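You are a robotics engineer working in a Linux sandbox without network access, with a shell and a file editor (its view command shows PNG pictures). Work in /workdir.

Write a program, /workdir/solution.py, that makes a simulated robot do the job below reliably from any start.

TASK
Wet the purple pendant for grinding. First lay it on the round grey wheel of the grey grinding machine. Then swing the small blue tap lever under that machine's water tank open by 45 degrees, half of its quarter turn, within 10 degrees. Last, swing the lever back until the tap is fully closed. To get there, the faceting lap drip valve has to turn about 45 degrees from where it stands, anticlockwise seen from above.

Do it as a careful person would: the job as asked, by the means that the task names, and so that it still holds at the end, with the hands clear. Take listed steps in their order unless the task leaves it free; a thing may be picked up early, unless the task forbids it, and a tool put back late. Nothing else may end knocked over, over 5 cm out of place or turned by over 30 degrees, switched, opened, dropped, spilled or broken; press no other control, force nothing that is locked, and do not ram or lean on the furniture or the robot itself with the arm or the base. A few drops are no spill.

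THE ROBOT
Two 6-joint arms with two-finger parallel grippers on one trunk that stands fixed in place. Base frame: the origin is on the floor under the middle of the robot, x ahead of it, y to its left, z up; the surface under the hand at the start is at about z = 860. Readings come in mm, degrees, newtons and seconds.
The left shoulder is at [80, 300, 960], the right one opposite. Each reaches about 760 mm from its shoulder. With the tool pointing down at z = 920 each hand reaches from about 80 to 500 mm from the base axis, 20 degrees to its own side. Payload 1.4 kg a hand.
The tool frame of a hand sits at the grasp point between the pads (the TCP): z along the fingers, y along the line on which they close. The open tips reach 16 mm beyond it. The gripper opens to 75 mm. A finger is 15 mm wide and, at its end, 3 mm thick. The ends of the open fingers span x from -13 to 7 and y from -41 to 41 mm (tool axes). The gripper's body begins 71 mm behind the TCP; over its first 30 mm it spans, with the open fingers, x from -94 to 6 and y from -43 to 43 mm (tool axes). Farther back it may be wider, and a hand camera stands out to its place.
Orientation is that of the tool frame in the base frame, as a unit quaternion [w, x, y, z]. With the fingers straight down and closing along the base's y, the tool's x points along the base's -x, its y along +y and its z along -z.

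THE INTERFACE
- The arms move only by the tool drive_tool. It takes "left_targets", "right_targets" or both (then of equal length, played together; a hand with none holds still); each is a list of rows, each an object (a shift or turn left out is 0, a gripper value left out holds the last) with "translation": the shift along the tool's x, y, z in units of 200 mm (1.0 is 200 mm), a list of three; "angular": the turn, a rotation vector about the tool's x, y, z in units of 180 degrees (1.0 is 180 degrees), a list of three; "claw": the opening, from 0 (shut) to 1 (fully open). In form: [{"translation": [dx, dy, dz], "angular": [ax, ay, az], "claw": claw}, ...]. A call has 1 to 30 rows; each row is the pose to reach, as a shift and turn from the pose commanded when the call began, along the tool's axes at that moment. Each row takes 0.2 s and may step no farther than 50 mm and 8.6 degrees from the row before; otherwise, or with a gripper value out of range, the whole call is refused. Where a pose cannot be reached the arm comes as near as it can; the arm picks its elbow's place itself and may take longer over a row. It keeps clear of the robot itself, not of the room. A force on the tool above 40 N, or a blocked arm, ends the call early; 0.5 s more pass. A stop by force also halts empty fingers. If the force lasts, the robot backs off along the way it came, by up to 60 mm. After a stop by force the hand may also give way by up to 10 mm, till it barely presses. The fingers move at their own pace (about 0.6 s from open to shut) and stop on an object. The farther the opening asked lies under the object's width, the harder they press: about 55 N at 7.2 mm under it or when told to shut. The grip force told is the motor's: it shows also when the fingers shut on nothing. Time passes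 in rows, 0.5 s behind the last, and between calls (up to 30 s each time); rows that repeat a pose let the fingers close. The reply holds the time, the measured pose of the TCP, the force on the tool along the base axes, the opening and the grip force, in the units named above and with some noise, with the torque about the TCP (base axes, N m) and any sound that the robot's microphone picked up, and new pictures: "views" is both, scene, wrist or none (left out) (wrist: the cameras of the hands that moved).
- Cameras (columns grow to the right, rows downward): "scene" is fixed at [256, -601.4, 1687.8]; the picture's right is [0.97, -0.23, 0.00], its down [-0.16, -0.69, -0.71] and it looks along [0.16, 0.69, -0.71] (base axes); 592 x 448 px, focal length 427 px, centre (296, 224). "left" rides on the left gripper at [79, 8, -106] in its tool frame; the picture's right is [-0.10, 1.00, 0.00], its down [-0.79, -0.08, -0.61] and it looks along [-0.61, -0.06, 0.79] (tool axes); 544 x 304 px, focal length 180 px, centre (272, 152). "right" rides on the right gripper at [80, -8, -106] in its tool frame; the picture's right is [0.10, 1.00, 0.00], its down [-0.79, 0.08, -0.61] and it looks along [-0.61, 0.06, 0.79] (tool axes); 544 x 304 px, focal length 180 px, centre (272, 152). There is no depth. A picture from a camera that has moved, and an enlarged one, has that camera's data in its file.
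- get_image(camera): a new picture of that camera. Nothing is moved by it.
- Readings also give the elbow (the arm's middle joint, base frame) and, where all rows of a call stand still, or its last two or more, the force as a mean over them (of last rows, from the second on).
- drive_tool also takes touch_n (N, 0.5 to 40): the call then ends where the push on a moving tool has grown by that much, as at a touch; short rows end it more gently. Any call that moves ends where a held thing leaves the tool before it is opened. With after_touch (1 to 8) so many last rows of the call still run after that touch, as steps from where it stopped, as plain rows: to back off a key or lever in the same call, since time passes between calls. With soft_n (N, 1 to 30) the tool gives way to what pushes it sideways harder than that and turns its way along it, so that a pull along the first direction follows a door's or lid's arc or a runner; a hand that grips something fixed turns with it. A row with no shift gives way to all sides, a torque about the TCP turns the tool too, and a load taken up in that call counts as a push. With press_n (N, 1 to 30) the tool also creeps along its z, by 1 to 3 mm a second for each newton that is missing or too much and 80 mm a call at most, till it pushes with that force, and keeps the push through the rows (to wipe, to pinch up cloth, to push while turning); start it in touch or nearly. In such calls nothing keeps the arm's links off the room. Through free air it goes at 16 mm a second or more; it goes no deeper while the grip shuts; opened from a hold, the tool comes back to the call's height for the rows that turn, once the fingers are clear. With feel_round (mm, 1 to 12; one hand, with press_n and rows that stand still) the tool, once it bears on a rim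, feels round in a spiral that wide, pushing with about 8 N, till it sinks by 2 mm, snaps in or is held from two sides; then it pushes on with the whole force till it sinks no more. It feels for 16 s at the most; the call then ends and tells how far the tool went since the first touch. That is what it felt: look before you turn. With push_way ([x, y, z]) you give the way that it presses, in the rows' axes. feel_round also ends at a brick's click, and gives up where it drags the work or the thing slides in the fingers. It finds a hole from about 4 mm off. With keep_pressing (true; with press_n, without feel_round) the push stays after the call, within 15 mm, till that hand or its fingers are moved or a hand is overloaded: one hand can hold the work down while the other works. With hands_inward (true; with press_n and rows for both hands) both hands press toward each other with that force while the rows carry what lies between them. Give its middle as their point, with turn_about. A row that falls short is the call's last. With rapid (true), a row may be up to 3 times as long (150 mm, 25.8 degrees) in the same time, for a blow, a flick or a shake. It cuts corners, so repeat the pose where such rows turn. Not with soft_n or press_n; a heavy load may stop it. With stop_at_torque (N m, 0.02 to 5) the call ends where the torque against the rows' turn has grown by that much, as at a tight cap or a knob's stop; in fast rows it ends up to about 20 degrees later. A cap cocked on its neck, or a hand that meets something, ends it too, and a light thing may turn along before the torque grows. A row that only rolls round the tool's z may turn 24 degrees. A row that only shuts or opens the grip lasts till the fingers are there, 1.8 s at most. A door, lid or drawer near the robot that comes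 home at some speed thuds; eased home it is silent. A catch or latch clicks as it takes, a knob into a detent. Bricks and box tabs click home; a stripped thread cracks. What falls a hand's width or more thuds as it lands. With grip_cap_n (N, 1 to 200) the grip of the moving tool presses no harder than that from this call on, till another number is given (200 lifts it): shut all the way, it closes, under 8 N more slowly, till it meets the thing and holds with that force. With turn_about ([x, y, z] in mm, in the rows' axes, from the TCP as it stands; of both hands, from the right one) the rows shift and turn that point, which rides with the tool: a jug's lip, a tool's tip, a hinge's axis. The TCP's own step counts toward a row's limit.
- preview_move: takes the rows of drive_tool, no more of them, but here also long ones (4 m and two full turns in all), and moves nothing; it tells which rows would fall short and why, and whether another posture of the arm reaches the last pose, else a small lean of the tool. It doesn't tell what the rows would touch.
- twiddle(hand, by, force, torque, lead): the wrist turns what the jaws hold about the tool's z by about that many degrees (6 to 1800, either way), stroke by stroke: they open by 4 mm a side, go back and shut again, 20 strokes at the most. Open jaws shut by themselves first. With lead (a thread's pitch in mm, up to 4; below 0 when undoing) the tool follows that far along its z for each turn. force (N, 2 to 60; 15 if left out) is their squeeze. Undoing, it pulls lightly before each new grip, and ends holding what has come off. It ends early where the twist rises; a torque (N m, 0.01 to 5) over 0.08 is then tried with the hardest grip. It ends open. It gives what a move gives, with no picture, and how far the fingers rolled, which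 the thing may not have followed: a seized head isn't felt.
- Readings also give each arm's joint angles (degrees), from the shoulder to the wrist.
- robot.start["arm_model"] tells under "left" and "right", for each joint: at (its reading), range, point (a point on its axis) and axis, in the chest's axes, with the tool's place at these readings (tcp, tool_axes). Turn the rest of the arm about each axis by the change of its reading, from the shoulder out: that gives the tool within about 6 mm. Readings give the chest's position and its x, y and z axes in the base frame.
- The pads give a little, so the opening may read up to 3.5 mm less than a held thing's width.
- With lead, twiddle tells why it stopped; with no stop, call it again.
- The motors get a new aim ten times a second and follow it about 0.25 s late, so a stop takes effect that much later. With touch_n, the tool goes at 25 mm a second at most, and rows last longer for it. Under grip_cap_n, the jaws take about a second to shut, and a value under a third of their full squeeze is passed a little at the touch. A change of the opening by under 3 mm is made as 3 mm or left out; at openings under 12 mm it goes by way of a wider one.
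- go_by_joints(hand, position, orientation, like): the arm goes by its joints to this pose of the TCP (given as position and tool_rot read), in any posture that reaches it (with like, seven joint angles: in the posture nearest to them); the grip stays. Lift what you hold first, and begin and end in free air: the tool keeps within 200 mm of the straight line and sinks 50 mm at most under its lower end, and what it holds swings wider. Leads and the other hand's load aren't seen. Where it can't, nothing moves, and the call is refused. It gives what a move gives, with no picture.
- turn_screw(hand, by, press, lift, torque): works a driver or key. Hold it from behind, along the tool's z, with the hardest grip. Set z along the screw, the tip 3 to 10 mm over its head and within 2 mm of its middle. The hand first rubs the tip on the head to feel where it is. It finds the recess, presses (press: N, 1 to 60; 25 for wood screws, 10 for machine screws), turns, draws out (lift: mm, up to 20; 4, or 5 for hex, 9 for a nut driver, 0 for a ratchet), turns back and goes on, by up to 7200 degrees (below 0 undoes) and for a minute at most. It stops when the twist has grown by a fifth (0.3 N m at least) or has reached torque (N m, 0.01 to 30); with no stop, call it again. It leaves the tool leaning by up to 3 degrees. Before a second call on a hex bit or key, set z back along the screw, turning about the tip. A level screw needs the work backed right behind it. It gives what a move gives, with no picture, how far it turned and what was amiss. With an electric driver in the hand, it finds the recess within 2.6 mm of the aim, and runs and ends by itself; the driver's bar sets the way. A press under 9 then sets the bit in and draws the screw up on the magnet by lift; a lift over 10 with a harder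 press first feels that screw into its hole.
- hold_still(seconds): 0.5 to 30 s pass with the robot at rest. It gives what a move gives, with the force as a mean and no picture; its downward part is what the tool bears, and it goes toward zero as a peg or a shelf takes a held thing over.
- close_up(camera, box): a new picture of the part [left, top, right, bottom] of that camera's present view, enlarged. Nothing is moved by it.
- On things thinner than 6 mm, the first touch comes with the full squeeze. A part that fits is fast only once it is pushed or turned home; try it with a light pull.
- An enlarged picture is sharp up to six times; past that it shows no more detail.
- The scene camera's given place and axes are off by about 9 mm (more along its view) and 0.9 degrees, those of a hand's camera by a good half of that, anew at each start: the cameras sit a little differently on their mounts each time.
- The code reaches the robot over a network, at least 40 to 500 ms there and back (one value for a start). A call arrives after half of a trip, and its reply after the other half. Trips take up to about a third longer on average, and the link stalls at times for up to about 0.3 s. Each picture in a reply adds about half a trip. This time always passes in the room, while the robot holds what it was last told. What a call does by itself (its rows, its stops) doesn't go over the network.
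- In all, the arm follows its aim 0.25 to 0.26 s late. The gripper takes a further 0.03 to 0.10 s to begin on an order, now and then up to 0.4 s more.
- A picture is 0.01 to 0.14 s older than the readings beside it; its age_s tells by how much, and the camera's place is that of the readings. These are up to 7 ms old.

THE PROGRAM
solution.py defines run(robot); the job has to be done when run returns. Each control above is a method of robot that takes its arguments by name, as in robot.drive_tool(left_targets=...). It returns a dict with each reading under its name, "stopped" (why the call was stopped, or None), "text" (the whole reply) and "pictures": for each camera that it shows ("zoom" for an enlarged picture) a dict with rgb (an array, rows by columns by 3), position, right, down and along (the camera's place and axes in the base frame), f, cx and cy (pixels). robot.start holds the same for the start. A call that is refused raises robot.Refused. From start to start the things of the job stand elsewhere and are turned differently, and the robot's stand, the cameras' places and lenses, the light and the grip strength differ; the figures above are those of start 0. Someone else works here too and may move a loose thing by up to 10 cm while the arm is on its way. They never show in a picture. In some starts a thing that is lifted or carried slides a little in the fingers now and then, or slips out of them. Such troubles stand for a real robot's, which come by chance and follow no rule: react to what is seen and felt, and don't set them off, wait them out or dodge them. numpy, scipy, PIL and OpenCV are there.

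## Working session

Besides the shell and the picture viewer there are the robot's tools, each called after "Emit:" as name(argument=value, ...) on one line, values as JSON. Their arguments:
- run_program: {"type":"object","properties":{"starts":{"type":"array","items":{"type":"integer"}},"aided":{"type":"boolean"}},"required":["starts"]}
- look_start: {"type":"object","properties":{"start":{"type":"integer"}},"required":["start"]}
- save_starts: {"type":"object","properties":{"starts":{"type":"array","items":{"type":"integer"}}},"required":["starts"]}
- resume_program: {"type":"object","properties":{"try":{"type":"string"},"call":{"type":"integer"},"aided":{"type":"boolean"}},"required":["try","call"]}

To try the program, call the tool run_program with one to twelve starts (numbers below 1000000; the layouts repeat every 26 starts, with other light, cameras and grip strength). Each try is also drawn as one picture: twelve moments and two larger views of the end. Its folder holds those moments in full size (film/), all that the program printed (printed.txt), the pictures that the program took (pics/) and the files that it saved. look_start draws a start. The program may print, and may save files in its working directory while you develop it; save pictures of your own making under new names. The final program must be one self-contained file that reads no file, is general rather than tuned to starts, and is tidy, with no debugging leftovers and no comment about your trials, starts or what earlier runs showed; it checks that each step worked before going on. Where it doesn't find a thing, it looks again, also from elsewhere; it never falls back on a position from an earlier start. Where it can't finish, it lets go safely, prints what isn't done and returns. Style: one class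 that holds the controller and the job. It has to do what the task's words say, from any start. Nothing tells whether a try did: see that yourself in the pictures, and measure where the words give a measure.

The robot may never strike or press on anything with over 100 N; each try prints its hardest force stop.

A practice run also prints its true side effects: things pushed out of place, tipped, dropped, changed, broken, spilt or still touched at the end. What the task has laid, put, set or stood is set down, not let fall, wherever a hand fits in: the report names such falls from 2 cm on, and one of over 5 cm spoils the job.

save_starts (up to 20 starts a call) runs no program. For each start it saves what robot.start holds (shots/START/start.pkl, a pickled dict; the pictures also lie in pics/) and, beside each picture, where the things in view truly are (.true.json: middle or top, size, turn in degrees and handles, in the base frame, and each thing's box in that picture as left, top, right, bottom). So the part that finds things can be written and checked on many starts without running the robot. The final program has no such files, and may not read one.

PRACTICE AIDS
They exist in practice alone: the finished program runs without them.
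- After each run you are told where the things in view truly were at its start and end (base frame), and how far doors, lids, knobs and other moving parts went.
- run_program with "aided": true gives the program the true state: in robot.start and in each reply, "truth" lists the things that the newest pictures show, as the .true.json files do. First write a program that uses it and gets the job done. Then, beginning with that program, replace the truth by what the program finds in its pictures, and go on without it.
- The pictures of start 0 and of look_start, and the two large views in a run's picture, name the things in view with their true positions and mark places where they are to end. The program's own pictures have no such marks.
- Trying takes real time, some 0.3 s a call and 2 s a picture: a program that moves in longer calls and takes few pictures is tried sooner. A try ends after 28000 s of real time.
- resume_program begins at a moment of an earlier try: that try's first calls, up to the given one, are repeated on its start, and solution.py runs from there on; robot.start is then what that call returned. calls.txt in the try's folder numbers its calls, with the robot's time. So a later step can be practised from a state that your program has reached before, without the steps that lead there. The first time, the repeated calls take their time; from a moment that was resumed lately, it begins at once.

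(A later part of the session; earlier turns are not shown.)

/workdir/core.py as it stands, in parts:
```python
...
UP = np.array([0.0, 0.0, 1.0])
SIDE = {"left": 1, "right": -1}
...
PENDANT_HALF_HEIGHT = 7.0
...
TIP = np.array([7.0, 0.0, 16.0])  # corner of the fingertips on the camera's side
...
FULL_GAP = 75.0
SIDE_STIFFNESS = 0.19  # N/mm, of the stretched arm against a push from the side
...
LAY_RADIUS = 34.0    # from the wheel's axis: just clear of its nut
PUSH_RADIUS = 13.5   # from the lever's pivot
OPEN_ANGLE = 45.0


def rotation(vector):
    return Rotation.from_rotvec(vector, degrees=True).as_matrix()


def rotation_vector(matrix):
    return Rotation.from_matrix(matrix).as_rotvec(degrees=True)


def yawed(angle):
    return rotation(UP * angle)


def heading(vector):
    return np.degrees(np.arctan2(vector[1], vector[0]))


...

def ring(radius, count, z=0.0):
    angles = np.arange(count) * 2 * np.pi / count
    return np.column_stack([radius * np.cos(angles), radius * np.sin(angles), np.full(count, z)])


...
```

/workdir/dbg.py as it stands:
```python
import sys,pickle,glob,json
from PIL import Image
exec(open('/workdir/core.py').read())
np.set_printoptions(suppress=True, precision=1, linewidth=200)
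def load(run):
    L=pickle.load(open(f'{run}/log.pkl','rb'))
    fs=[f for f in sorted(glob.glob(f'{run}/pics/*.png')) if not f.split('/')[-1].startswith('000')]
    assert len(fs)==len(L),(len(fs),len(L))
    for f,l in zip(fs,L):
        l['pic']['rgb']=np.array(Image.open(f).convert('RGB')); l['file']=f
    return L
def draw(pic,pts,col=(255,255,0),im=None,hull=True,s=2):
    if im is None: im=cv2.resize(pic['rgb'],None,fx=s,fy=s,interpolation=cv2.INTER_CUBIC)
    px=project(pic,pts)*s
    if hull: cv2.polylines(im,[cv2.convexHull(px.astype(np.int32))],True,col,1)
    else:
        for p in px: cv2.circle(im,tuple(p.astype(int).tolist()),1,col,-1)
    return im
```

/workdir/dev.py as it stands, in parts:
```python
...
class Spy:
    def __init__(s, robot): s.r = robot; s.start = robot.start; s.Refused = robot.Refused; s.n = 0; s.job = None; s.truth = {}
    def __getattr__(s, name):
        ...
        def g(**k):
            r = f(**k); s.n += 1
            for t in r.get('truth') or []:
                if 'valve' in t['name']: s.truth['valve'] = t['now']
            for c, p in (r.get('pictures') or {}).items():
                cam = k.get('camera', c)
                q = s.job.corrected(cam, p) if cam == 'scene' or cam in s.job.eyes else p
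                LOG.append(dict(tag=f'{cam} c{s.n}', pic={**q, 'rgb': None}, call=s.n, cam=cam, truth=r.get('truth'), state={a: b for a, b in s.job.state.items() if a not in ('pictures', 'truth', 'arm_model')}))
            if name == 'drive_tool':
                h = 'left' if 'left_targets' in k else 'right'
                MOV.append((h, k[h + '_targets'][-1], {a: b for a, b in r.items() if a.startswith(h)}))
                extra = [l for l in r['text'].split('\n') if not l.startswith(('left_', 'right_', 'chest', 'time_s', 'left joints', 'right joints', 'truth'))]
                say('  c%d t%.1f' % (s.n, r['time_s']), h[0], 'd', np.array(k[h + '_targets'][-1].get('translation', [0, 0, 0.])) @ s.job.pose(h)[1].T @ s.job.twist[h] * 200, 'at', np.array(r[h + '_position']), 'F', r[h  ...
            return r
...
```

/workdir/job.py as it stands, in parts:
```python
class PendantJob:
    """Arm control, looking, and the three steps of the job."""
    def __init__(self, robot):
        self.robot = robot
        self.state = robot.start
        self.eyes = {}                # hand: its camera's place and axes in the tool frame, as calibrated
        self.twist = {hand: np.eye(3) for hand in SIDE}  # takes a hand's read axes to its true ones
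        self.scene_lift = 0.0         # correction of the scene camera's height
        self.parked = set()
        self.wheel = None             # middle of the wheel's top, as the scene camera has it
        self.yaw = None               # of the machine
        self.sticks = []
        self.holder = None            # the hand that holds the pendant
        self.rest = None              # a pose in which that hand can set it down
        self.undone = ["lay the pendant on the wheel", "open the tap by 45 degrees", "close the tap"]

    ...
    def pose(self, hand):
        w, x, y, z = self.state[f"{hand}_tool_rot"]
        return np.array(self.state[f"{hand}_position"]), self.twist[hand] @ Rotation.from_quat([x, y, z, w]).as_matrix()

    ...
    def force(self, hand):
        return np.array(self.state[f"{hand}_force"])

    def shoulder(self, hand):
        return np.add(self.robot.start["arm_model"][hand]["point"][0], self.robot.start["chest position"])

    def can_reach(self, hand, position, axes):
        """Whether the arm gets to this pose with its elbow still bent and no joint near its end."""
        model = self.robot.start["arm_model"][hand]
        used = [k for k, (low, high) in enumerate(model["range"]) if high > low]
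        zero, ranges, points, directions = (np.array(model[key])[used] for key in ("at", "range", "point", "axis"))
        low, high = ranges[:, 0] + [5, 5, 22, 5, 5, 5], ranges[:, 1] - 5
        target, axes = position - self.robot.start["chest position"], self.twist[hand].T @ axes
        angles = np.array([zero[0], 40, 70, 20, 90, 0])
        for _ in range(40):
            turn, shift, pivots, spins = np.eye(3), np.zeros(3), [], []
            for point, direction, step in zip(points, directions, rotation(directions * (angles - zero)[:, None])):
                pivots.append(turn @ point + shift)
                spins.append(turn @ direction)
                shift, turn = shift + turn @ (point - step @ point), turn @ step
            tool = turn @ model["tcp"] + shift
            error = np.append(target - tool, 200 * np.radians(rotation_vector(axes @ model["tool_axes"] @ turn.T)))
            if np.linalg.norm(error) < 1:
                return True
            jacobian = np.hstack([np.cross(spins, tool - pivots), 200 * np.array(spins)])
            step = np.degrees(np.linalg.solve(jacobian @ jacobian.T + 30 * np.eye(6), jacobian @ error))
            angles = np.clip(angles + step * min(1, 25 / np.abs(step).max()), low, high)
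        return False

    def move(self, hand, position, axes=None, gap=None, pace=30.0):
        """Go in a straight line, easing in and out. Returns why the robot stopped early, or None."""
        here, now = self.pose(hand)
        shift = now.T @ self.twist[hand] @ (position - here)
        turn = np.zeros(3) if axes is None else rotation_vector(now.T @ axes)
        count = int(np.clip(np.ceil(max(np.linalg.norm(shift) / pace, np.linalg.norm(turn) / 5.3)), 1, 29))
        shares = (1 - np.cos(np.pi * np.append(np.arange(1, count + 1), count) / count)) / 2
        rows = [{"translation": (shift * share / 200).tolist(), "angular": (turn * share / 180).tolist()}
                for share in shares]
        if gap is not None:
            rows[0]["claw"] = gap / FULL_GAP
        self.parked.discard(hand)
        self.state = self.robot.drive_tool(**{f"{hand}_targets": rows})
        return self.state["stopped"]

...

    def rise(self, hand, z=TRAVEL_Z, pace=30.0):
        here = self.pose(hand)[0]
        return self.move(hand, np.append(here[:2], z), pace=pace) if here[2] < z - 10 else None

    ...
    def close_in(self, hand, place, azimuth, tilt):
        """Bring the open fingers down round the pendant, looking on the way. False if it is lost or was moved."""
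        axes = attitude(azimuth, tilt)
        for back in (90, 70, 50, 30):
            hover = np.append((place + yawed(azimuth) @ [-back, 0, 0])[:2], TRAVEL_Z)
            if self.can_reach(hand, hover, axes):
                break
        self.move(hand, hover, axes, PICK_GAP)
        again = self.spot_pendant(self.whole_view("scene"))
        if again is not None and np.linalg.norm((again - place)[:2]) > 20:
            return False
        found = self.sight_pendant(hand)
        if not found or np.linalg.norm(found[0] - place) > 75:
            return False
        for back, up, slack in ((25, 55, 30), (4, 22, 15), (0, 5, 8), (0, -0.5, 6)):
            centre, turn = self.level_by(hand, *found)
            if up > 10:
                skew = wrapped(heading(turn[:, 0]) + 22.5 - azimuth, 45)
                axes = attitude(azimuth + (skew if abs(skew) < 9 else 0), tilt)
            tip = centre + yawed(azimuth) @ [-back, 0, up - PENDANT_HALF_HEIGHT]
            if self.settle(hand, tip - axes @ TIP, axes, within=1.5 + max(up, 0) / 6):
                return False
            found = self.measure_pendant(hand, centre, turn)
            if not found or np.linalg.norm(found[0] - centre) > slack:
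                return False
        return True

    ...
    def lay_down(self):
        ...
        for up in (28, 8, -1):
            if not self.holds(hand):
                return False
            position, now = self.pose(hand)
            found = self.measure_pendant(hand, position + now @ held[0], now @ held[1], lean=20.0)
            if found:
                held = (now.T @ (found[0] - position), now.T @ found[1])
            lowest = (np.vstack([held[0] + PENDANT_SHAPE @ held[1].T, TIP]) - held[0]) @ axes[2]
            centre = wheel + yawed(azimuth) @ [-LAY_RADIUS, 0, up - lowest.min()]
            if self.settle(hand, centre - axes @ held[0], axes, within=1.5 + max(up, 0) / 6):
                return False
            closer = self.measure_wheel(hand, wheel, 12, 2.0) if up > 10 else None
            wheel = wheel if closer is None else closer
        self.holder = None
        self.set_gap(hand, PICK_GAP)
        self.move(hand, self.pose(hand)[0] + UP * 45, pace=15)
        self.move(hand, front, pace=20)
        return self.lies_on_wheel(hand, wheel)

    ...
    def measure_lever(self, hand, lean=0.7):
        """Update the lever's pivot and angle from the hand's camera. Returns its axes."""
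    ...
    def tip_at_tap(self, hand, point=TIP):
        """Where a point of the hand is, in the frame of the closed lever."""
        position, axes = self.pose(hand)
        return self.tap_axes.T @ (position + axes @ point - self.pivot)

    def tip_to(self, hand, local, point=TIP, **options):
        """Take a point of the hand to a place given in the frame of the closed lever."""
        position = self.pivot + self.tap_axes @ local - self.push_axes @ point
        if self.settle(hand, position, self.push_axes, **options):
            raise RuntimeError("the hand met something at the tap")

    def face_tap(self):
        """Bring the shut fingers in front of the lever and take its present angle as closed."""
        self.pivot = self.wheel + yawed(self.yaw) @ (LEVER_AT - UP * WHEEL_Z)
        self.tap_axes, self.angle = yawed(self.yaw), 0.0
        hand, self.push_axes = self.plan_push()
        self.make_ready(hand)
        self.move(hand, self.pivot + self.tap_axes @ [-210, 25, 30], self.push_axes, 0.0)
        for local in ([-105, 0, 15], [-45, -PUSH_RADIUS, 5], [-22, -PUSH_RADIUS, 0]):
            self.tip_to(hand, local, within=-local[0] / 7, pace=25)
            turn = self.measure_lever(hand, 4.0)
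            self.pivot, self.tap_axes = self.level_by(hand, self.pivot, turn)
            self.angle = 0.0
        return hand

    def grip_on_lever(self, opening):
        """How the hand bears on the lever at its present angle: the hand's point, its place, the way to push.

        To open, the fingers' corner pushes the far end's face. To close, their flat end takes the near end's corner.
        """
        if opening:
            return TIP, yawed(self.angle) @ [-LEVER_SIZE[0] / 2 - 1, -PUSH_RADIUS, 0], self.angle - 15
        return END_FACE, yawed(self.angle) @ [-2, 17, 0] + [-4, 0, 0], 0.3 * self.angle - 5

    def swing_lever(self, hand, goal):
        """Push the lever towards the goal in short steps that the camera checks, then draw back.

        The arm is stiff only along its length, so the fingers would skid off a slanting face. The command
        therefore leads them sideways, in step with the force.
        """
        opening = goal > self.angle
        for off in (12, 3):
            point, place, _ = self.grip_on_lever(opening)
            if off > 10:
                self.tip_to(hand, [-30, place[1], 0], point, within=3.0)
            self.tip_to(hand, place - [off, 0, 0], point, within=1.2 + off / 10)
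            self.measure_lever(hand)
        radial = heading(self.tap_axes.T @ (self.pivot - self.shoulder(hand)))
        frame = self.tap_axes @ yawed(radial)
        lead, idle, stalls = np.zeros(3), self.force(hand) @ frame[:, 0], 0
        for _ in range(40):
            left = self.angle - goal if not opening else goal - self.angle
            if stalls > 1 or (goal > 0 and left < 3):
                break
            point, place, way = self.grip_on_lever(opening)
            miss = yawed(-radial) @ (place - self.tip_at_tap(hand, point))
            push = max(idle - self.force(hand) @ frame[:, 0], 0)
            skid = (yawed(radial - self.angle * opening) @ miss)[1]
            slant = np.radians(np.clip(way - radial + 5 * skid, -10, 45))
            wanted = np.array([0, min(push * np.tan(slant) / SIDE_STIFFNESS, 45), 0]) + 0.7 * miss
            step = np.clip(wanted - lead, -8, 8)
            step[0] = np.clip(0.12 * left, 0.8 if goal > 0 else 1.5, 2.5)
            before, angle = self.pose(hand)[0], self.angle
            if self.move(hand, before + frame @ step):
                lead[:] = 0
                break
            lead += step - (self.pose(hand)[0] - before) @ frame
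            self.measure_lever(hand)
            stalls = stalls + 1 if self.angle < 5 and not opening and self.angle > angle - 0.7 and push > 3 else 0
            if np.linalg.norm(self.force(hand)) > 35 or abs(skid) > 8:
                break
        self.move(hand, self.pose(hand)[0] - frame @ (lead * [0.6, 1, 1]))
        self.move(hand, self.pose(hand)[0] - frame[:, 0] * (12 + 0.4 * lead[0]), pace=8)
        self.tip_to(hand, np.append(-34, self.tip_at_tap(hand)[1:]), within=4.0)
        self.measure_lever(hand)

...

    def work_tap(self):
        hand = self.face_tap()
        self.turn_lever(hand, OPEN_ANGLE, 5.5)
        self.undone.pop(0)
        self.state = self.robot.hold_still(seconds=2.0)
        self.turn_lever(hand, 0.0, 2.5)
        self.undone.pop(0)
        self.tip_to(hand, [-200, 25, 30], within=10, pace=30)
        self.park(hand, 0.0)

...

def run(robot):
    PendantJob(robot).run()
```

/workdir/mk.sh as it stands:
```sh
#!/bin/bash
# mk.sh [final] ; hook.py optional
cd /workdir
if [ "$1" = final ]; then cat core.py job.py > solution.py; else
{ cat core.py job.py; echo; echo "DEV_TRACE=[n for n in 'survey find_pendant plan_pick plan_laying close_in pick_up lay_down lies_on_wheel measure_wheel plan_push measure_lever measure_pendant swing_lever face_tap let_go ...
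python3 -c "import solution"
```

```bash
cd /workdir && python3 - <<'E'
s=open('core.py').read()
s=s.replace('''def ring(radius''','''def arm_chain(start, hand):
    """The turning joints of an arm and its tool, in the base frame."""
    model, chest = start["arm_model"][hand], np.array(start["chest position"])
    used = [k for k, (low, high) in enumerate(model["range"]) if high > low]
    chain = {key: np.array(model[key], float)[used] for key in ("at", "range", "point", "axis")}
    return {**chain, "point": chain["point"] + chest, "tcp": model["tcp"] + chest,
            "axis": chain["axis"] / np.linalg.norm(chain["axis"], axis=1)[:, None],
            "tool": Rotation.from_matrix(np.transpose(model["tool_axes"])).as_matrix()}


def forward(chain, angles):
    """Place and axes of the tool at these joint angles, and its Jacobian (a row a joint, turns at 200 mm)."""
    turn, shift, pivots, spins = np.eye(3), np.zeros(3), [], []
    steps = rotation(chain["axis"] * (angles - chain["at"])[:, None])
    for point, axis, step in zip(chain["point"], chain["axis"], steps):
        pivots.append(turn @ point + shift)
        spins.append(turn @ axis)
        shift, turn = shift + turn @ (point - step @ point), turn @ step
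    tool = turn @ chain["tcp"] + shift
    return tool, turn @ chain["tool"], np.hstack([np.cross(spins, tool - pivots), 200 * np.array(spins)])


def inverse(chain, position, axes, angles, margins=(0, 0)):
    """Joint angles near the given ones that come closest to this pose, and whether they reach it."""
    for _ in range(40):
        tool, turn, jacobian = forward(chain, angles)
        error = np.append(position - tool, 200 * np.radians(rotation_vector(axes @ turn.T)))
        if np.linalg.norm(error) < 0.02:
            break
        step = np.degrees(np.linalg.solve(jacobian @ jacobian.T + 30 * np.eye(6), jacobian @ error))
        angles = np.clip(angles + step * min(1, 25 / np.abs(step).max()),
                         chain["range"][:, 0] + margins[0], chain["range"][:, 1] - margins[1])
    return angles, np.linalg.norm(error) < 1


def ring(radius''')
s=s.replace("PUSH_RADIUS = 13.5 ","PUSH_RADIUS = 13.0 ")
s=s.replace("OPEN_ANGLE = 45.0\n","LOOK_AT_TAP = (-36.0, -3.0, 3.0)  # place of the fingertips from the pivot, clear of the lever at any angle\nOPEN_ANGLE = 45.0\n")
open('core.py','w').write(s)

s=open('job.py').read()
s=s.replace('''        self.eyes = {} ''','''        self.chains = {hand: arm_chain(robot.start, hand) for hand in SIDE}
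        self.twist = {hand: np.eye(3) for hand in SIDE}        # takes a hand's read axes to its true ones
        self.aim = {hand: self.pose(hand) for hand in SIDE}    # the pose last commanded
        self.lags = {hand: np.zeros((2, 6)) for hand in SIDE}  # of each joint, turning down and turning up
        self.eyes = {} ''')
s=s.replace('''        self.twist = {hand: np.eye(3) for hand in SIDE}  # takes a hand's read axes to its true ones
''','')
a=s.index("    def shoulder"); b=s.index("    def rise")
s=s[:a]+'''    def shoulder(self, hand):
        return self.chains[hand]["point"][0]

    def joints(self, hand, position, axes):
        """Joint angles for a pose in the hand's true axes."""
        read = np.delete(self.state[f"{hand}_joint angles"], 2)
        return inverse(self.chains[hand], position, self.twist[hand].T @ axes, read)[0]

    def can_reach(self, hand, position, axes):
        """Whether the arm gets to this pose with its elbow still bent and no joint near its end."""
        chain, margins = self.chains[hand], (np.array([5, 5, 22, 5, 5, 5]), 5)
        return inverse(chain, position, self.twist[hand].T @ axes, np.array([chain["at"][0], 40, 70, 20, 90, 0]), margins)[1]

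    def drive(self, hand, waypoints, gap=None, pace=30.0):
        """Take the command through poses in read axes, easing in and out. Returns why the robot stopped, or None."""
        origin, frame = self.aim[hand]
        path = [np.zeros(6)]
        for position, axes in waypoints:
            leg = np.append(frame.T @ (position - origin), rotation_vector(frame.T @ axes)) - path[-1]
            count = int(np.ceil(max(np.linalg.norm(leg[:3]) / pace, np.linalg.norm(leg[3:]) / 5.3, 1)))
            path += list(path[-1] + np.outer(1 - np.cos(np.pi * np.arange(1, count + 1) / count), leg / 2))
        rows = [{"translation": (row[:3] / 200).tolist(), "angular": (row[3:] / 180).tolist()} for row in path[1:] + path[-1:]]
        if gap is not None:
            rows[0]["claw"] = gap / FULL_GAP
        self.parked.discard(hand)
        self.state = self.robot.drive_tool(**{f"{hand}_targets": rows})
        position, axes = self.pose(hand)
        self.aim[hand] = (position, self.twist[hand].T @ axes) if self.state["stopped"] else waypoints[-1]
        return self.state["stopped"]

    def move(self, hand, position, axes=None, gap=None, pace=30.0, touching=False):
        """Go in a straight line. Returns why the robot stopped early, or None.

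        Friction makes each joint lag behind its command. The lags are learnt in free air and added in advance.
        """
        chain, lags = self.chains[hand], self.lags[hand]
        here, now = self.pose(hand)
        start, goal = self.joints(hand, here, now), self.joints(hand, position, now if axes is None else axes)
        aimed = inverse(chain, *self.aim[hand], start)[0]
        ways = np.array([goal < start - 0.05, goal > start + 0.05])
        lag = np.select(ways, lags, np.clip(aimed - start, lags.min(0), lags.max(0)))
        stopped = self.drive(hand, [forward(chain, angles + lag)[:2] for angles in (start, goal)], gap, pace)
        if not stopped and not touching:
            lags[:] = np.where(ways, np.clip(goal + lag - self.joints(hand, *self.pose(hand)), -4, 4), lags)
        return stopped

    def settle(self, hand, position, axes, within=1.5, pace=15.0):
        """Move through free air, then make up for what is left over."""
        for _ in range(5):
            stopped = self.move(hand, position, axes, pace=pace)
            if stopped or np.linalg.norm(position - self.pose(hand)[0]) < within:
                break
        return stopped

    def nudge(self, hand, shift):
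        """Shift the command, whatever the hand does: against a thing, that changes the push on it."""
        position, axes = self.aim[hand]
        return self.drive(hand, [(position + shift, axes)], pace=10.0)

    def touch_down(self, hand, position, axes):
        """Come down on a surface a little above this pose, till the hand follows no farther."""
        stopped = self.move(hand, position, axes, pace=5.0, touching=True)
        for _ in range(2):
            height = self.pose(hand)[0][2]
            stopped = stopped or self.nudge(hand, -3 * UP)
            if stopped or height - self.pose(hand)[0][2] < 1:
                break
        return stopped

    def set_gap(self, hand, gap):
        self.state = self.robot.drive_tool(**{f"{hand}_targets": [{"claw": gap / FULL_GAP}] * 4})

'''+s[b:]

s=s.replace('''((25, 55, 30), (4, 22, 15), (0, 5, 8), (0, -0.5, 6))''','''((25, 55, 30), (4, 22, 15), (0, 6, 8), (0, -1, 6))''')
s=s.replace('''            tip = centre + yawed(azimuth) @ [-back, 0, up - PENDANT_HALF_HEIGHT]
            if self.settle(hand, tip - axes @ TIP, axes, within=1.5 + max(up, 0) / 6):
                return False
''','''            position = centre + yawed(azimuth) @ [-back, 0, up - PENDANT_HALF_HEIGHT] - axes @ TIP
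            if self.settle(hand, position, axes, within=1 + up / 6) if up > 0 else self.touch_down(hand, position, axes):
                return False
''')
s=s.replace('''            centre = wheel + yawed(azimuth) @ [-LAY_RADIUS, 0, up - lowest.min()]
            if self.settle(hand, centre - axes @ held[0], axes, within=1.5 + max(up, 0) / 6):
                return False
''','''            position = wheel + yawed(azimuth) @ [-LAY_RADIUS, 0, up - lowest.min()] - axes @ held[0]
            if self.settle(hand, position, axes, within=1 + up / 6) if up > 0 else self.touch_down(hand, position, axes):
                return False
''')
s=s.replace('''        for local in ([-105, 0, 15], [-45, -PUSH_RADIUS, 5], [-22, -PUSH_RADIUS, 0]):
            self.tip_to(hand, local, within=-local[0] / 7, pace=25)''','''        for local in ((-105, 0, 15), (-55, -3, 5), LOOK_AT_TAP):
            self.tip_to(hand, local, within=-local[0] / 10, pace=25)''')
s=s.replace("self.angle - 15\n","self.angle - 8\n")
a=s.index("    def swing_lever"); b=s.index("    def work_tap")
s=s[:a]+'''    def swing_lever(self, hand, goal):
        """Push the lever towards the goal in short steps that the camera checks, then draw back.

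        The arm is stiff only along its length, so the fingers would skid off a slanting face. The command
        therefore leads them sideways, in step with the force.
        """
        opening = goal > max(self.angle, 0)
        point, place, _ = self.grip_on_lever(opening)
        self.tip_to(hand, (LOOK_AT_TAP[0] + 4, place[1], 0), point, within=3.0)
        for off in (11, 3.5):
            self.tip_to(hand, self.grip_on_lever(opening)[1] - [off, 0, 0], point, within=1.2 + off / 10)
            self.measure_lever(hand)
        radial = heading(self.tap_axes.T @ (self.pivot - self.shoulder(hand)))
        frame = self.tap_axes @ yawed(radial)
        slack, idle = self.aim[hand][0] - self.pose(hand)[0], self.force(hand) @ frame[:, 0]
        lead, push, stalls = np.zeros(3), 0.0, 0
        for _ in range(45):
            left = goal - self.angle if opening else self.angle - goal
            point, place, way = self.grip_on_lever(opening)
            miss = yawed(-radial) @ (place - self.tip_at_tap(hand, point))
            skid = (yawed(radial - self.angle * opening) @ miss)[1]
            if stalls > 1 or (goal > 0 and left < 3) or abs(skid) > 8 or np.linalg.norm(self.force(hand)) > 36:
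                break
            push = max(idle - self.force(hand) @ frame[:, 0], 0.8 * push)
            slant = np.radians(np.clip(way - radial + 5 * skid, -10, 45))
            step = np.clip([0, min(push * np.tan(slant) / SIDE_STIFFNESS, 45), 0] + 0.7 * miss - lead, -8, 8)
            step[0] = np.clip(0.09 * left, 0.8 if goal > 0 else 1.5, 2.0)
            angle = self.angle
            if self.nudge(hand, frame @ step):
                lead[:] = 0
                break
            lead = (self.aim[hand][0] - self.pose(hand)[0] - slack) @ frame
            self.measure_lever(hand)
            stalls = stalls + 1 if not opening and angle - 0.7 < self.angle < 5 and push > 3 else 0
        self.nudge(hand, -frame @ (lead * [0.6, 1, 1]))
        self.move(hand, self.pose(hand)[0] - frame[:, 0] * 12, pace=8, touching=True)
        self.tip_to(hand, (LOOK_AT_TAP[0], self.tip_at_tap(hand)[1], 3), within=5.0)
        self.tip_to(hand, LOOK_AT_TAP, within=4.0)
        self.measure_lever(hand)

    def turn_lever(self, hand, goal, low, high):
        for _ in range(5):
            self.swing_lever(hand, goal)
            if low < self.angle < high:
                return
        raise RuntimeError(f"the tap lever stays at {self.angle:.0f} degrees")

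'''+s[b:]
s=s.replace("self.turn_lever(hand, OPEN_ANGLE, 5.5)","self.turn_lever(hand, OPEN_ANGLE, OPEN_ANGLE - 5, OPEN_ANGLE + 7)").replace("self.turn_lever(hand, 0.0, 2.5)","self.turn_lever(hand, 0.0, -10.0, 2.0)")
open('job.py','w').write(s)
s=open('dev.py').read()
s=s.replace("'d', np.array(k[h + '_targets'][-1].get('translation', [0, 0, 0.])) @ s.job.pose(h)[1].T @ s.job.twist[h] * 200, 'at', np.array(r[h + '_position'])","'d', np.array(k[h + '_targets'][-1].get('translation', [0, 0, 0.])) @ s.job.aim[h][1].T * 200, 'at', np.array(r[h + '_position']), 'err', (np.array(r[h + '_position']) - s.target if s.target is not None else '[]')")
s=s.replace("s.truth = {}","s.truth = {}; s.target = None")
s=s.replace("def run(robot):\n    spy","""_mv = PendantJob.move
def _move(self, hand, position, *a, **k):
    self.robot.target = position
    r = _mv(self, hand, position, *a, **k); self.robot.target = None
    return r
PendantJob.move = _move
def run(robot):
    spy""")
open('dev.py','w').write(s)
E
./mk.sh
```

```text
(no output)
```

Emit:
run_program(starts=[6], aided=true)

```text
start 6: the program ran to its end; ended at 154 s after 122 calls; force stops 0; side effects: none; picture: runs/011_start6/film.png
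truly, at the start (base frame, mm): dull pendant middle [400.0, 122.0, 867.0], turned -109.0 degrees; faceting lap wheel middle [660.0, 110.0, 947.0], turned to 0.0 degrees (shut 0.0, open 360.0); faceting lap drip valve middle [725.0, 185.0, 1045.0], turned to 0.0 degrees (shut 0.0, open 90.0); dop stick middle [410.0, -115.0, 918.0], turned 90.0 degrees; faceting lap power switch middle [478.0, 220.0, 946.0], turned to -28.0 degrees (shut -28.0, open 28.0); bead drill power switch middle [488.0, -470.0, 926.0], turned to -28.0 degrees (shut -28.0, open 28.0); dop stick middle [505.0, -115.0, 918.0], turned 90.0 degrees; dull pendant middle [410.0, 527.0, 867.0], turned 90.0 degrees; dull pendant middle [505.0, 527.0, 867.0], turned 90.0 degrees; machine bench second drawer middle [457.0, 50.0, 755.0], slid to 0.0 (shut 0.0, open 320.0); coolant bottle middle [644.0, 355.0, 921.0], turned -90.0 degrees; drill bits tin middle [742.0, -355.0, 887.0], turned -78.0 degrees; dull pendant middle [505.0, 587.0, 867.0], turned 90.0 degrees; coolant cap middle [644.0, 355.0, 978.0], turned -90.0 degrees; bead drill chuck middle [620.0, -550.0, 998.0], turned to 0.0 degrees (shut 0.0, open 360.0); bead drill ram middle [620.0, -550.0, 1055.0], slid to -0.0 (shut 0.0, open 35.0)
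truly, at the end (base frame, mm): dull pendant middle [633.0, 125.0, 961.0], turned -95.0 degrees; faceting lap wheel middle [660.0, 110.0, 947.0], turned to -10.0 degrees (shut 0.0, open 360.0); faceting lap drip valve middle [725.0, 185.0, 1045.0], turned to 0.0 degrees (shut 0.0, open 90.0); faceting lap power switch middle [478.0, 220.0, 946.0], turned to -28.0 degrees (shut -28.0, open 28.0); bead drill power switch middle [488.0, -470.0, 926.0], turned to -28.0 degrees (shut -28.0, open 28.0); coolant cap middle [644.0, 355.0, 978.0], turned -90.0 degrees; dull pendant middle [505.0, 527.0, 867.0], turned 90.0 degrees; coolant bottle middle [644.0, 355.0, 921.0], turned -90.0 degrees; bead drill ram middle [620.0, -550.0, 1055.0], slid to -0.0 (shut 0.0, open 35.0); bead drill chuck middle [620.0, -550.0, 998.0], turned to 0.0 degrees (shut 0.0, open 360.0); shell disc middle [410.0, -745.0, 863.0], turned 90.0 degrees; bead drill lever middle [584.0, -623.0, 1193.0], turned to -0.0 degrees (shut 0.0, open 60.0); machine bench second drawer middle [457.0, 50.0, 755.0], slid to 0.0 (shut 0.0, open 320.0); shell disc middle [505.0, -745.0, 863.0], turned 90.0 degrees; dop stick middle [410.0, -115.0, 918.0], turned 90.0 degrees; shell disc middle [410.0, -805.0, 863.0], turned 90.0 degrees
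truly, parts that move: faceting lap wheel turns from 0 (shut) to 360 (open) degrees: 0 at the start, -10 to 0 on the way, -10 at the end; faceting lap drip valve turns from 0 (shut) to 90 (open) degrees: 0 at the start, 0 to 41.8 on the way, 0 at the end; faceting lap power switch turns from -28 (shut) to 28 (open) degrees: -28 at the start, -28 to -28 on the way, -28 at the end; bead drill power switch turns from -28 (shut) to 28 (open) degrees: -28 at the start, -28 to -28 on the way, -28 at the end; machine bench second drawer slides from 0 (shut) to 320 (open) mm: 0 at the start, 0 to 0 on the way, 0 at the end; bead drill chuck turns from 0 (shut) to 360 (open) degrees: 0 at the start, 0 to 0 on the way, 0 at the end; bead drill ram slides from 0 (shut) to 35 (open) mm: -0 at the start, -0 to -0 on the way, -0 at the end; bead drill lever turns from 0 (shut) to 60 (open) degrees: -0 at the start, -0 to -0 on the way, -0 at the end
```

```bash
cd /workdir && cat > tr.sh <<'E'
#!/bin/bash
grep -v 'fit_solid\|let_go\|plan_laying' $1/dev.txt | sed -E 's/ +/ /g; s/ el [0-9.]+//; s/ at \[[^]]*\]//; s/# measure_(lever|pendant)/  >/; s/ t[0-9.]+ [lr] d//; s/angle //; s/\[ /[/g; s/ err \[\]//; s/gap /g/; s/,//g' | awk '/^  >/{printf "%s",$0;next}{printf "\n%s",$0}'; echo
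E
chmod +x tr.sh; ./tr.sh runs/011_start6
```

```text
 c1 [-0. 0. 89.] err [-0.7 0.1 -3.1] F [-0.3 0.2 -2.6] g74.9 
 c2 [-0.7 -0. 67. ] err [-2.7 -0.4 2.7] F [0.5 -0.7 1.7] g74.9 
 c3 [0.1 0.2 89.7] err [-1.2 -0.2 -5.8] F [-2.9 0.8 -2.5] g74.9 
 c4 [-1.1 -0. 69.4] err [-1.5 0. 2.6] F [2.0 -0.9 1.4] g74.9 
 c5 [-100. -169.2 -3.2] err [2.3 -1.9 1.8] F [-0.5 -0.1 -0.1] g74.9 
 spot_machine pic 0 ([646.9 98.6 954. ] 357.00)
 fit_wheel pic 1 ([655.2 98.5 954. ] R[-0.8 -0.1 0. ] 0.99)
# survey [655.2 98.5 954. ] yaw -0.7 lift 0.0 sticks [array([408.6 -130.6 968. ]) array([502.8 -129.7 968. ]) array([735.7 -377.7 968. ])]  > ([395.2 109.1 869.8] R[-0.6 0.1 -18.3]) 
# find_pendant ([395.2 109.1 869.8] -18.32) 
# plan_pick (left -40.82 45.00) 
 fit_fingers pic 5 ([307. 301.4 1041.6] R[-180. 45.2 179.3] 0.85)
 c12 [23.4 -133.3 -18.3] err [1.1 1.3 1.4] F [-1.1 1.0 -1.2] g64.0   > centre-tip [81.6 6.6 -130.2]
 c16 [43.9 -30.1 -87.3] err [0. -0.9 1.9] F [0.0 -0.7 1.9] g64.0   > centre-tip [24.9 0.8 -50.2]
 c18 [15.3 -13. -35.2] err [-1.4 1.3 -0.5] F [-1.0 1.2 0.9] g64.0   > centre-tip [6.9 -0.9 -14.3]
 c20 [4.2 -5.2 -15.4] err [-0. 0. -0.6] F [0.4 1.1 2.4] g64.0   > centre-tip [0.1 -0.3 1.7]
 c22 [-0.2 -0.3 -6.3] err [0.6 -0.5 2.1] F [0.4 0.8 2.6] g64.0 
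 c23 [-0. 0. -3.] F [-2.2 3.1 5.6] g64.0   > centre-tip [-1.9 -0.2 6. ]
# close_in True 
 c25 [0. 0. 0.] F [-1.4 1.4 4.5] g36.0 
 c26 [4.1 -2.1 34.6] err [-1.1 0.1 -4.1] F [1.1 0.8 -2.7] g36.0 
# pick_up True 
 c27 [-1.7 0.6 114.7] err [0.2 -0.4 -1.2] F [0.8 0.7 -2.2] g36.0 
 c28 [100.7 37.5 2.3] err [-0.5 0.3 -1.7] F [-0.8 -0.2 1.0] g36.0 
 fit_wheel pic 13 ([657.8 107.9 959.5] R[0.7 0.3 0. ] 0.78)
# measure_wheel [658.2 107. 961. ]   > centre-tip [-2.6 0.1 6. ]
 c31 [127.5 -33.6 -23.8] err [-0.3 -1.2 2.5] F [-7.7 1.3 -3.2] g36.0 
 fit_wheel pic 15 ([658.9 106.9 962.1] R[0.1 0. 0. ] 0.88)
# measure_wheel [658.9 106.8 962.1]   > centre-tip [-2.7 0. 6.1]
 c34 [1.2 1. -9.4] err [1. 0.3 -2.6] F [7.5 -3.1 2.3] g36.0 
 c35 [-2.5 -5. 2.6] err [-0.1 -2.1 -0. ] F [5.4 -1.0 1.0] g36.0   > centre-tip [-2.8 0. 6.2]
 c37 [0.8 3.2 -9.1] err [0.6 -0.1 2.7] F [7.0 -2.5 0.9] g36.0 
 c38 [-0. 0. -3.] F [7.4 -3.9 2.9] g36.0 
 c39 [0. 0. 0.] F [0.6 -0.5 -1.4] g64.0 
 c40 [3.5 -1.2 35.9] err [0.9 0.2 -0.5] F [-6.8 2.2 -3.6] g64.0 
 c41 [-133.8 35.3 15.7] err [1. 2.3 2.5] F [3.8 -1.2 1.2] g64.0 
 fit_wheel pic 18 ([657.3 104.1 961.7] R[-0.1 -0. 0. ] 0.88)
# measure_wheel [657.2 104.2 961.5]   > centre-tip [133.3 8.3 -46.9]
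# lies_on_wheel True 
# lay_down True 
# plan_push (left R[110. 0. 77.3]) 
 c45 [0. 0. 0.] F [4.1 -0.1 1.6] g74.9 
 c46 [15.3 45.9 42.7] err [-1.9 -2.9 2.1] F [2.6 -1.4 1.3] g0.0 
 c47 [95.7 -29.4 -13.2] err [2.2 -1.3 5.1] F [-5.1 0.7 -0.8] g0.0   > -8.2 true 0.0 tip [-108. -11.2 8.6]
 c50 [51.8 16.5 -13.9] err [-1.3 1.4 -3.2] F [-4.6 1.5 0.9] g0.0   > 2.7 true 0.0 tip [-59.7 1.8 -3.1]
 c52 [21.8 -8.3 5.4] err [0.4 2.5 -0.5] F [-4.9 2.8 -0.3] g0.0   > 5.3 true 0.0 tip [-29.4 -0.6 1.4]
# face_tap left 
 c54 [-3. -15.3 -0.7] err [-0.1 0.6 -1.6] F [-5.6 2.3 -0.5] g0.0 
 c55 [15.5 0.7 1.4] err [-0.3 -1.4 0.6] F [-5.8 1.1 -0.7] g0.0   > -0.1 true 0.0 tip [-17.3 -17.2 0.6]
 c57 [7.9 4.1 -0.7] err [-0.1 0.6 -1. ] F [-6.3 1.2 -0.2] g0.0   > 0.6 true 0.0 tip [-9.1 -12.3 -1.4]
 c59 [1.9 -0.5 1. ] F [-7.5 1.6 -1.0] g0.0   > 1.0 true 0.2 tip [-7.9 -12.3 -0.7]
 c61 [2. -0.4 0.3] F [-10.9 1.3 -0.7] g0.0   > 1.0 true 0.3 tip [-7.8 -12.4 -0.7]
 c63 [1.9 -0.8 -0.1] F [-12.8 2.5 0.7] g0.0   > 1.3 true 0.3 tip [-7.6 -12.5 -0.7]
 c65 [1.9 -0.5 -0.2] F [-13.6 2.6 0.0] g0.0   > 1.1 true 0.4 tip [-7.8 -12.4 -0.6]
 c67 [1.8 -1.3 -0.3] F [-14.5 2.2 0.2] g0.0   > 2.8 true 2.0 tip [-7.3 -12.6 -0.6]
 c69 [2.2 0.9 -0.1] F [-15.9 2.5 -0.3] g0.0   > 10.2 true 9.3 tip [-5.4 -13.1 -0.7]
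 c71 [2.8 4.3 0.2] F [-15.0 1.9 0.7] g0.0   > 17.3 true 16.2 tip [-3.7 -13.3 -0.8]
 c73 [2.8 4.4 0.1] F [-16.0 1.4 -0.1] g0.0   > 26.2 true 24.7 tip [-1.1 -13.6 -1. ]
 c75 [3.1 7.6 0.3] F [-13.2 -0.1 0.6] g0.0   > 34.9 true 33.3 tip [1.6 -13.9 -0.9]
 c77 [2.3 7.7 0.3] F [-10.8 -0.5 0.3] g0.0   > 43.7 true 41.7 tip [5.7 -15.1 -1.7]
 c79 [-6.4 -20.8 -0.8] F [-1.5 -0.7 1.5] g0.0 
 c80 [-18. -2.5 9.5] err [0.4 -1.3 -3.8] F [10.3 -3.2 0.6] g0.0 
 c81 [-30.1 -0.9 3.3] err [0.4 -0.1 -3.7] F [5.6 -0.3 0.5] g0.0 
 c82 [0.7 16.9 3.7] err [-0.9 0.4 0.4] F [8.1 -3.0 1.2] g0.0   > 43.3 true 41.8 tip [-37.3 -0.1 2.7]
# swing_lever 
 c85 [11. 15.6 -11.5] err [-0.4 -0.5 1. ] F [-4.8 1.3 0.5] g0.0 
 c86 [3.3 0.7 -4.5] err [-0.4 -0.6 -2.9] F [-4.7 0.6 -1.6] g0.0 
 c87 [-1.8 2.4 21.8] err [0.7 1.2 1.7] F [1.3 -1.1 -2.4] g0.0   > 43.5 true 41.8 tip [-26.4 17.9 1.9]
 c89 [9. -2. -21.8] err [0.2 -0.2 1.6] F [-5.8 0.3 -1.4] g0.0 
 c90 [-0.3 0.8 -1.6] err [0. 0.2 -0.6] F [-5.8 1.1 -0.6] g0.0   > 43.2 true 41.7 tip [-20.5 18. 0.9]
 c92 [1.9 -0.8 -0.6] F [-9.1 2.1 -1.2] g0.0   > 43.2 true 41.7 tip [-20.1 18. 0.9]
 c94 [2.5 2.8 -0.3] F [-9.9 0.8 -0.5] g0.0   > 43.1 true 41.7 tip [-20. 17.9 0.9]
 c96 [2.1 0.6 -0.1] F [-13.2 1.6 0.2] g0.0   > 43.0 true 41.6 tip [-19.9 17.9 0.9]
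 c98 [2.6 3.2 -0.3] F [-15.7 0.2 0.1] g0.0   > 43.0 true 41.5 tip [-19.8 17.8 0.9]
 c100 [2.5 2.8 -0.1] F [-16.9 -0.1 0.6] g0.0   > 42.9 true 41.4 tip [-19.6 17.7 0.8]
 c102 [2.4 2.2 0.2] F [-13.7 0.6 1.7] g0.0   > 25.1 true 23.6 tip [-14.8 21.9 0.5]
 c104 [1. -5.8 0.3] F [-12.2 2.1 2.1] g0.0   > 17.2 true 15.7 tip [-12.3 23.4 0.4]
 c106 [1.1 -2.5 0.1] F [-13.3 1.6 1.0] g0.0   > 9.0 true 7.8 tip [-9.5 24.6 0.3]
 c108 [1.1 -2.4 -0.1] F [-11.9 3.1 0.4] g0.0   > 4.4 true 3.4 tip [-8. 25.2 0.4]
 c110 [1.2 -2. 0.2] F [-13.6 2.9 0.4] g0.0   > 0.7 true -0.0 tip [-8. 26.7 0.8]
 c112 [0.8 -4. -0.4] F [-15.9 2.6 0.8] g0.0   > 0.7 true -0.0 tip [-7.7 26.4 0.7]
 c114 [0.8 -4. 0.2] F [-14.9 3.9 1.0] g0.0   > 0.8 true -0.0 tip [-8.2 26.7 0.9]
 c116 [-3.6 12. 0.4] F [-3.7 -2.0 3.7] g0.0 
 c117 [-18.5 3.5 16.2] err [1. -0.9 0.7] F [5.9 -2.1 1.5] g0.0 
 c118 [-16.3 3.9 0.8] err [0.4 0.4 1.7] F [5.0 -1.5 0.2] g0.0 
 c119 [1.5 -39.5 -15.4] err [-0.8 0.1 -1.2] F [-4.5 2.5 -0.4] g0.0   > -0.2 true 0.0 tip [-35.9 -5.1 0.8]
# swing_lever 
 c121 [-168.1 35.3 39.3] err [1.1 0.6 6.2] F [2.9 -1.1 1.0] g0.0 
 c122 [-153.1 95.2 -51.1] err [0.7 -0.1 5.1] F [0.8 -1.2 -3.0] g0.0 
```

```bash
cd /workdir && python3 - <<'E'
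import pickle
for run in ('011_start6','010_start20'):
  L=pickle.load(open(f'runs/{run}/log.pkl','rb'))
  for k,l in enumerate(L[11:22]):
    print(l['tag'],[(t['name'][-7:],t.get('now'),t.get('centre')) for t in l['truth'] or [] if t['name'].endswith('lap wheel') or ('pendant' in t['name'] and t['centre'][1]<300)])
E
grep -n "c3[4-9]\|c40" runs/011_start6/dev.txt | cut -c1-120
```

```text
left c21 [('pendant', None, [400.0, 122.0, 867.0]), ('p wheel', 0.0, [660.0, 110.0, 947.0])]
left c24 [('pendant', None, [400.0, 122.0, 867.0]), ('p wheel', 0.0, [660.0, 110.0, 947.0])]
left c29 [('pendant', None, [498.0, 155.0, 1010.0]), ('p wheel', 0.0, [660.0, 110.0, 947.0])]
left c30 [('pendant', None, [498.0, 155.0, 1010.0]), ('p wheel', 0.0, [660.0, 110.0, 947.0])]
left c32 [('pendant', None, [626.0, 119.0, 990.0]), ('p wheel', 0.0, [660.0, 110.0, 947.0])]
left c33 [('pendant', None, [626.0, 119.0, 990.0]), ('p wheel', 0.0, [660.0, 110.0, 947.0])]
left c36 [('pendant', None, [628.0, 121.0, 968.0]), ('p wheel', 0.0, [660.0, 110.0, 947.0])]
left c42 [('pendant', None, [633.0, 125.0, 961.0]), ('p wheel', -10.0, [660.0, 110.0, 947.0])]
left c43 [('pendant', None, [633.0, 125.0, 961.0]), ('p wheel', -10.0, [660.0, 110.0, 947.0])]
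left c44 [('pendant', None, [633.0, 125.0, 961.0]), ('p wheel', -10.0, [660.0, 110.0, 947.0])]
left c48 [('pendant', None, [633.0, 125.0, 961.0]), ('p wheel', -10.0, [660.0, 110.0, 947.0])]
left c22 [('pendant', None, [383.0, 77.0, 867.0]), ('p wheel', 0.0, [660.0, 160.0, 947.0])]
left c23 [('pendant', None, [383.0, 77.0, 867.0]), ('p wheel', 0.0, [660.0, 160.0, 947.0])]
left c25 [('pendant', None, [383.0, 77.0, 867.0]), ('p wheel', 0.0, [660.0, 160.0, 947.0])]
left c27 [('pendant', None, [383.0, 77.0, 867.0]), ('p wheel', 0.0, [660.0, 160.0, 947.0])]
left c29 [('pendant', None, [383.0, 77.0, 867.0]), ('p wheel', 0.0, [660.0, 160.0, 947.0])]
left c34 [('pendant', None, [383.0, 77.0, 867.0]), ('p wheel', 0.0, [660.0, 160.0, 947.0])]
left c39 [('pendant', None, [497.0, 187.0, 1037.0]), ('p wheel', 0.0, [660.0, 160.0, 947.0])]
left c40 [('pendant', None, [498.0, 187.0, 1037.0]), ('p wheel', 0.0, [660.0, 160.0, 947.0])]
left c42 [('pendant', None, [626.0, 172.0, 990.0]), ('p wheel', 0.0, [660.0, 160.0, 947.0])]
left c43 [('pendant', None, [626.0, 172.0, 990.0]), ('p wheel', 0.0, [660.0, 160.0, 947.0])]
left c49 [('pendant', None, [626.0, 169.0, 964.0]), ('p wheel', 0.0, [660.0, 160.0, 947.0])]
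50:  c34 t48.0 l d [ 1.2  1.  -9.4] at [623.8 118.7 985.1] err [ 1.   0.3 -2.6] F [7.5, -3.1, 2.3] gap 36.0 el 58.4  
51:  c35 t49.4 l d [-2.5 -5.   2.6] at [622.7 116.3 987.7] err [-0.1 -2.1 -0. ] F [5.4, -1.0, 1.0] gap 36.0 el 58.8  
54:  c37 t51.5 l d [ 0.8  3.2 -9.1] at [623.6 118.3 981.3] err [ 0.6 -0.1  2.7] F [7.0, -2.5, 0.9] gap 36.0 el 61.3  
55:  c38 t52.8 l d [-0.  0. -3.] at [625.6 117.5 981. ] err [] F [7.4, -3.9, 2.9] gap 36.0 el 61.7  
56:  c39 t54.6 l d [0. 0. 0.] at [625.1 116.7 981. ] err [] F [0.6, -0.5, -1.4] gap 64.0 el 61.7  
57:  c40 t56.5 l d [ 3.5 -1.2 35.9] at [ 626.   116.9 1025.5] err [ 0.9  0.2 -0.5] F [-6.8, 2.2, -3.6] gap 64.0 el 48.0 
```

```bash
cd /workdir && grep -n "pic 2[1-6] \|pic 1[358] " runs/011_start6/dev.txt | cut -c1-120; python3 showfit.py runs/011_start6 21 22 23 24 25 26 13 15 18
```

```text
40:       fit_wheel pic 13 ([657.8 107.9 959.5], R[0.7 0.3 0. ], 0.78)
46:       fit_wheel pic 15 ([658.9 106.9 962.1], R[0.1 0.  0. ], 0.88)
59:       fit_wheel pic 18 ([657.3 104.1 961.7], R[-0.1 -0.   0. ], 0.88)
69:       fit_solid pic 21 ([ 728.9  181.1 1056.4], R[-1.6 -3.  -8.2], 0.74)
70:       fit_solid pic 22 ([ 726.6  182.4 1056.8], R[-1.8 -4.9 -9. ], 0.90)
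73:       fit_solid pic 23 ([ 727.7  179.2 1052.1], R[ 1.5  3.4 -6.3], 0.92)
76:       fit_solid pic 24 ([ 721.3  180.  1057.6], R[ 0.6  0.9 -1.1], 0.96)
81:       fit_solid pic 25 ([ 721.6  182.6 1058.3], R[-0.5 -0.3 -1.1], 0.91)
84:       fit_solid pic 26 ([ 721.   182.6 1058.8], R[-0.3 -0.2 -0.5], 0.89)
```

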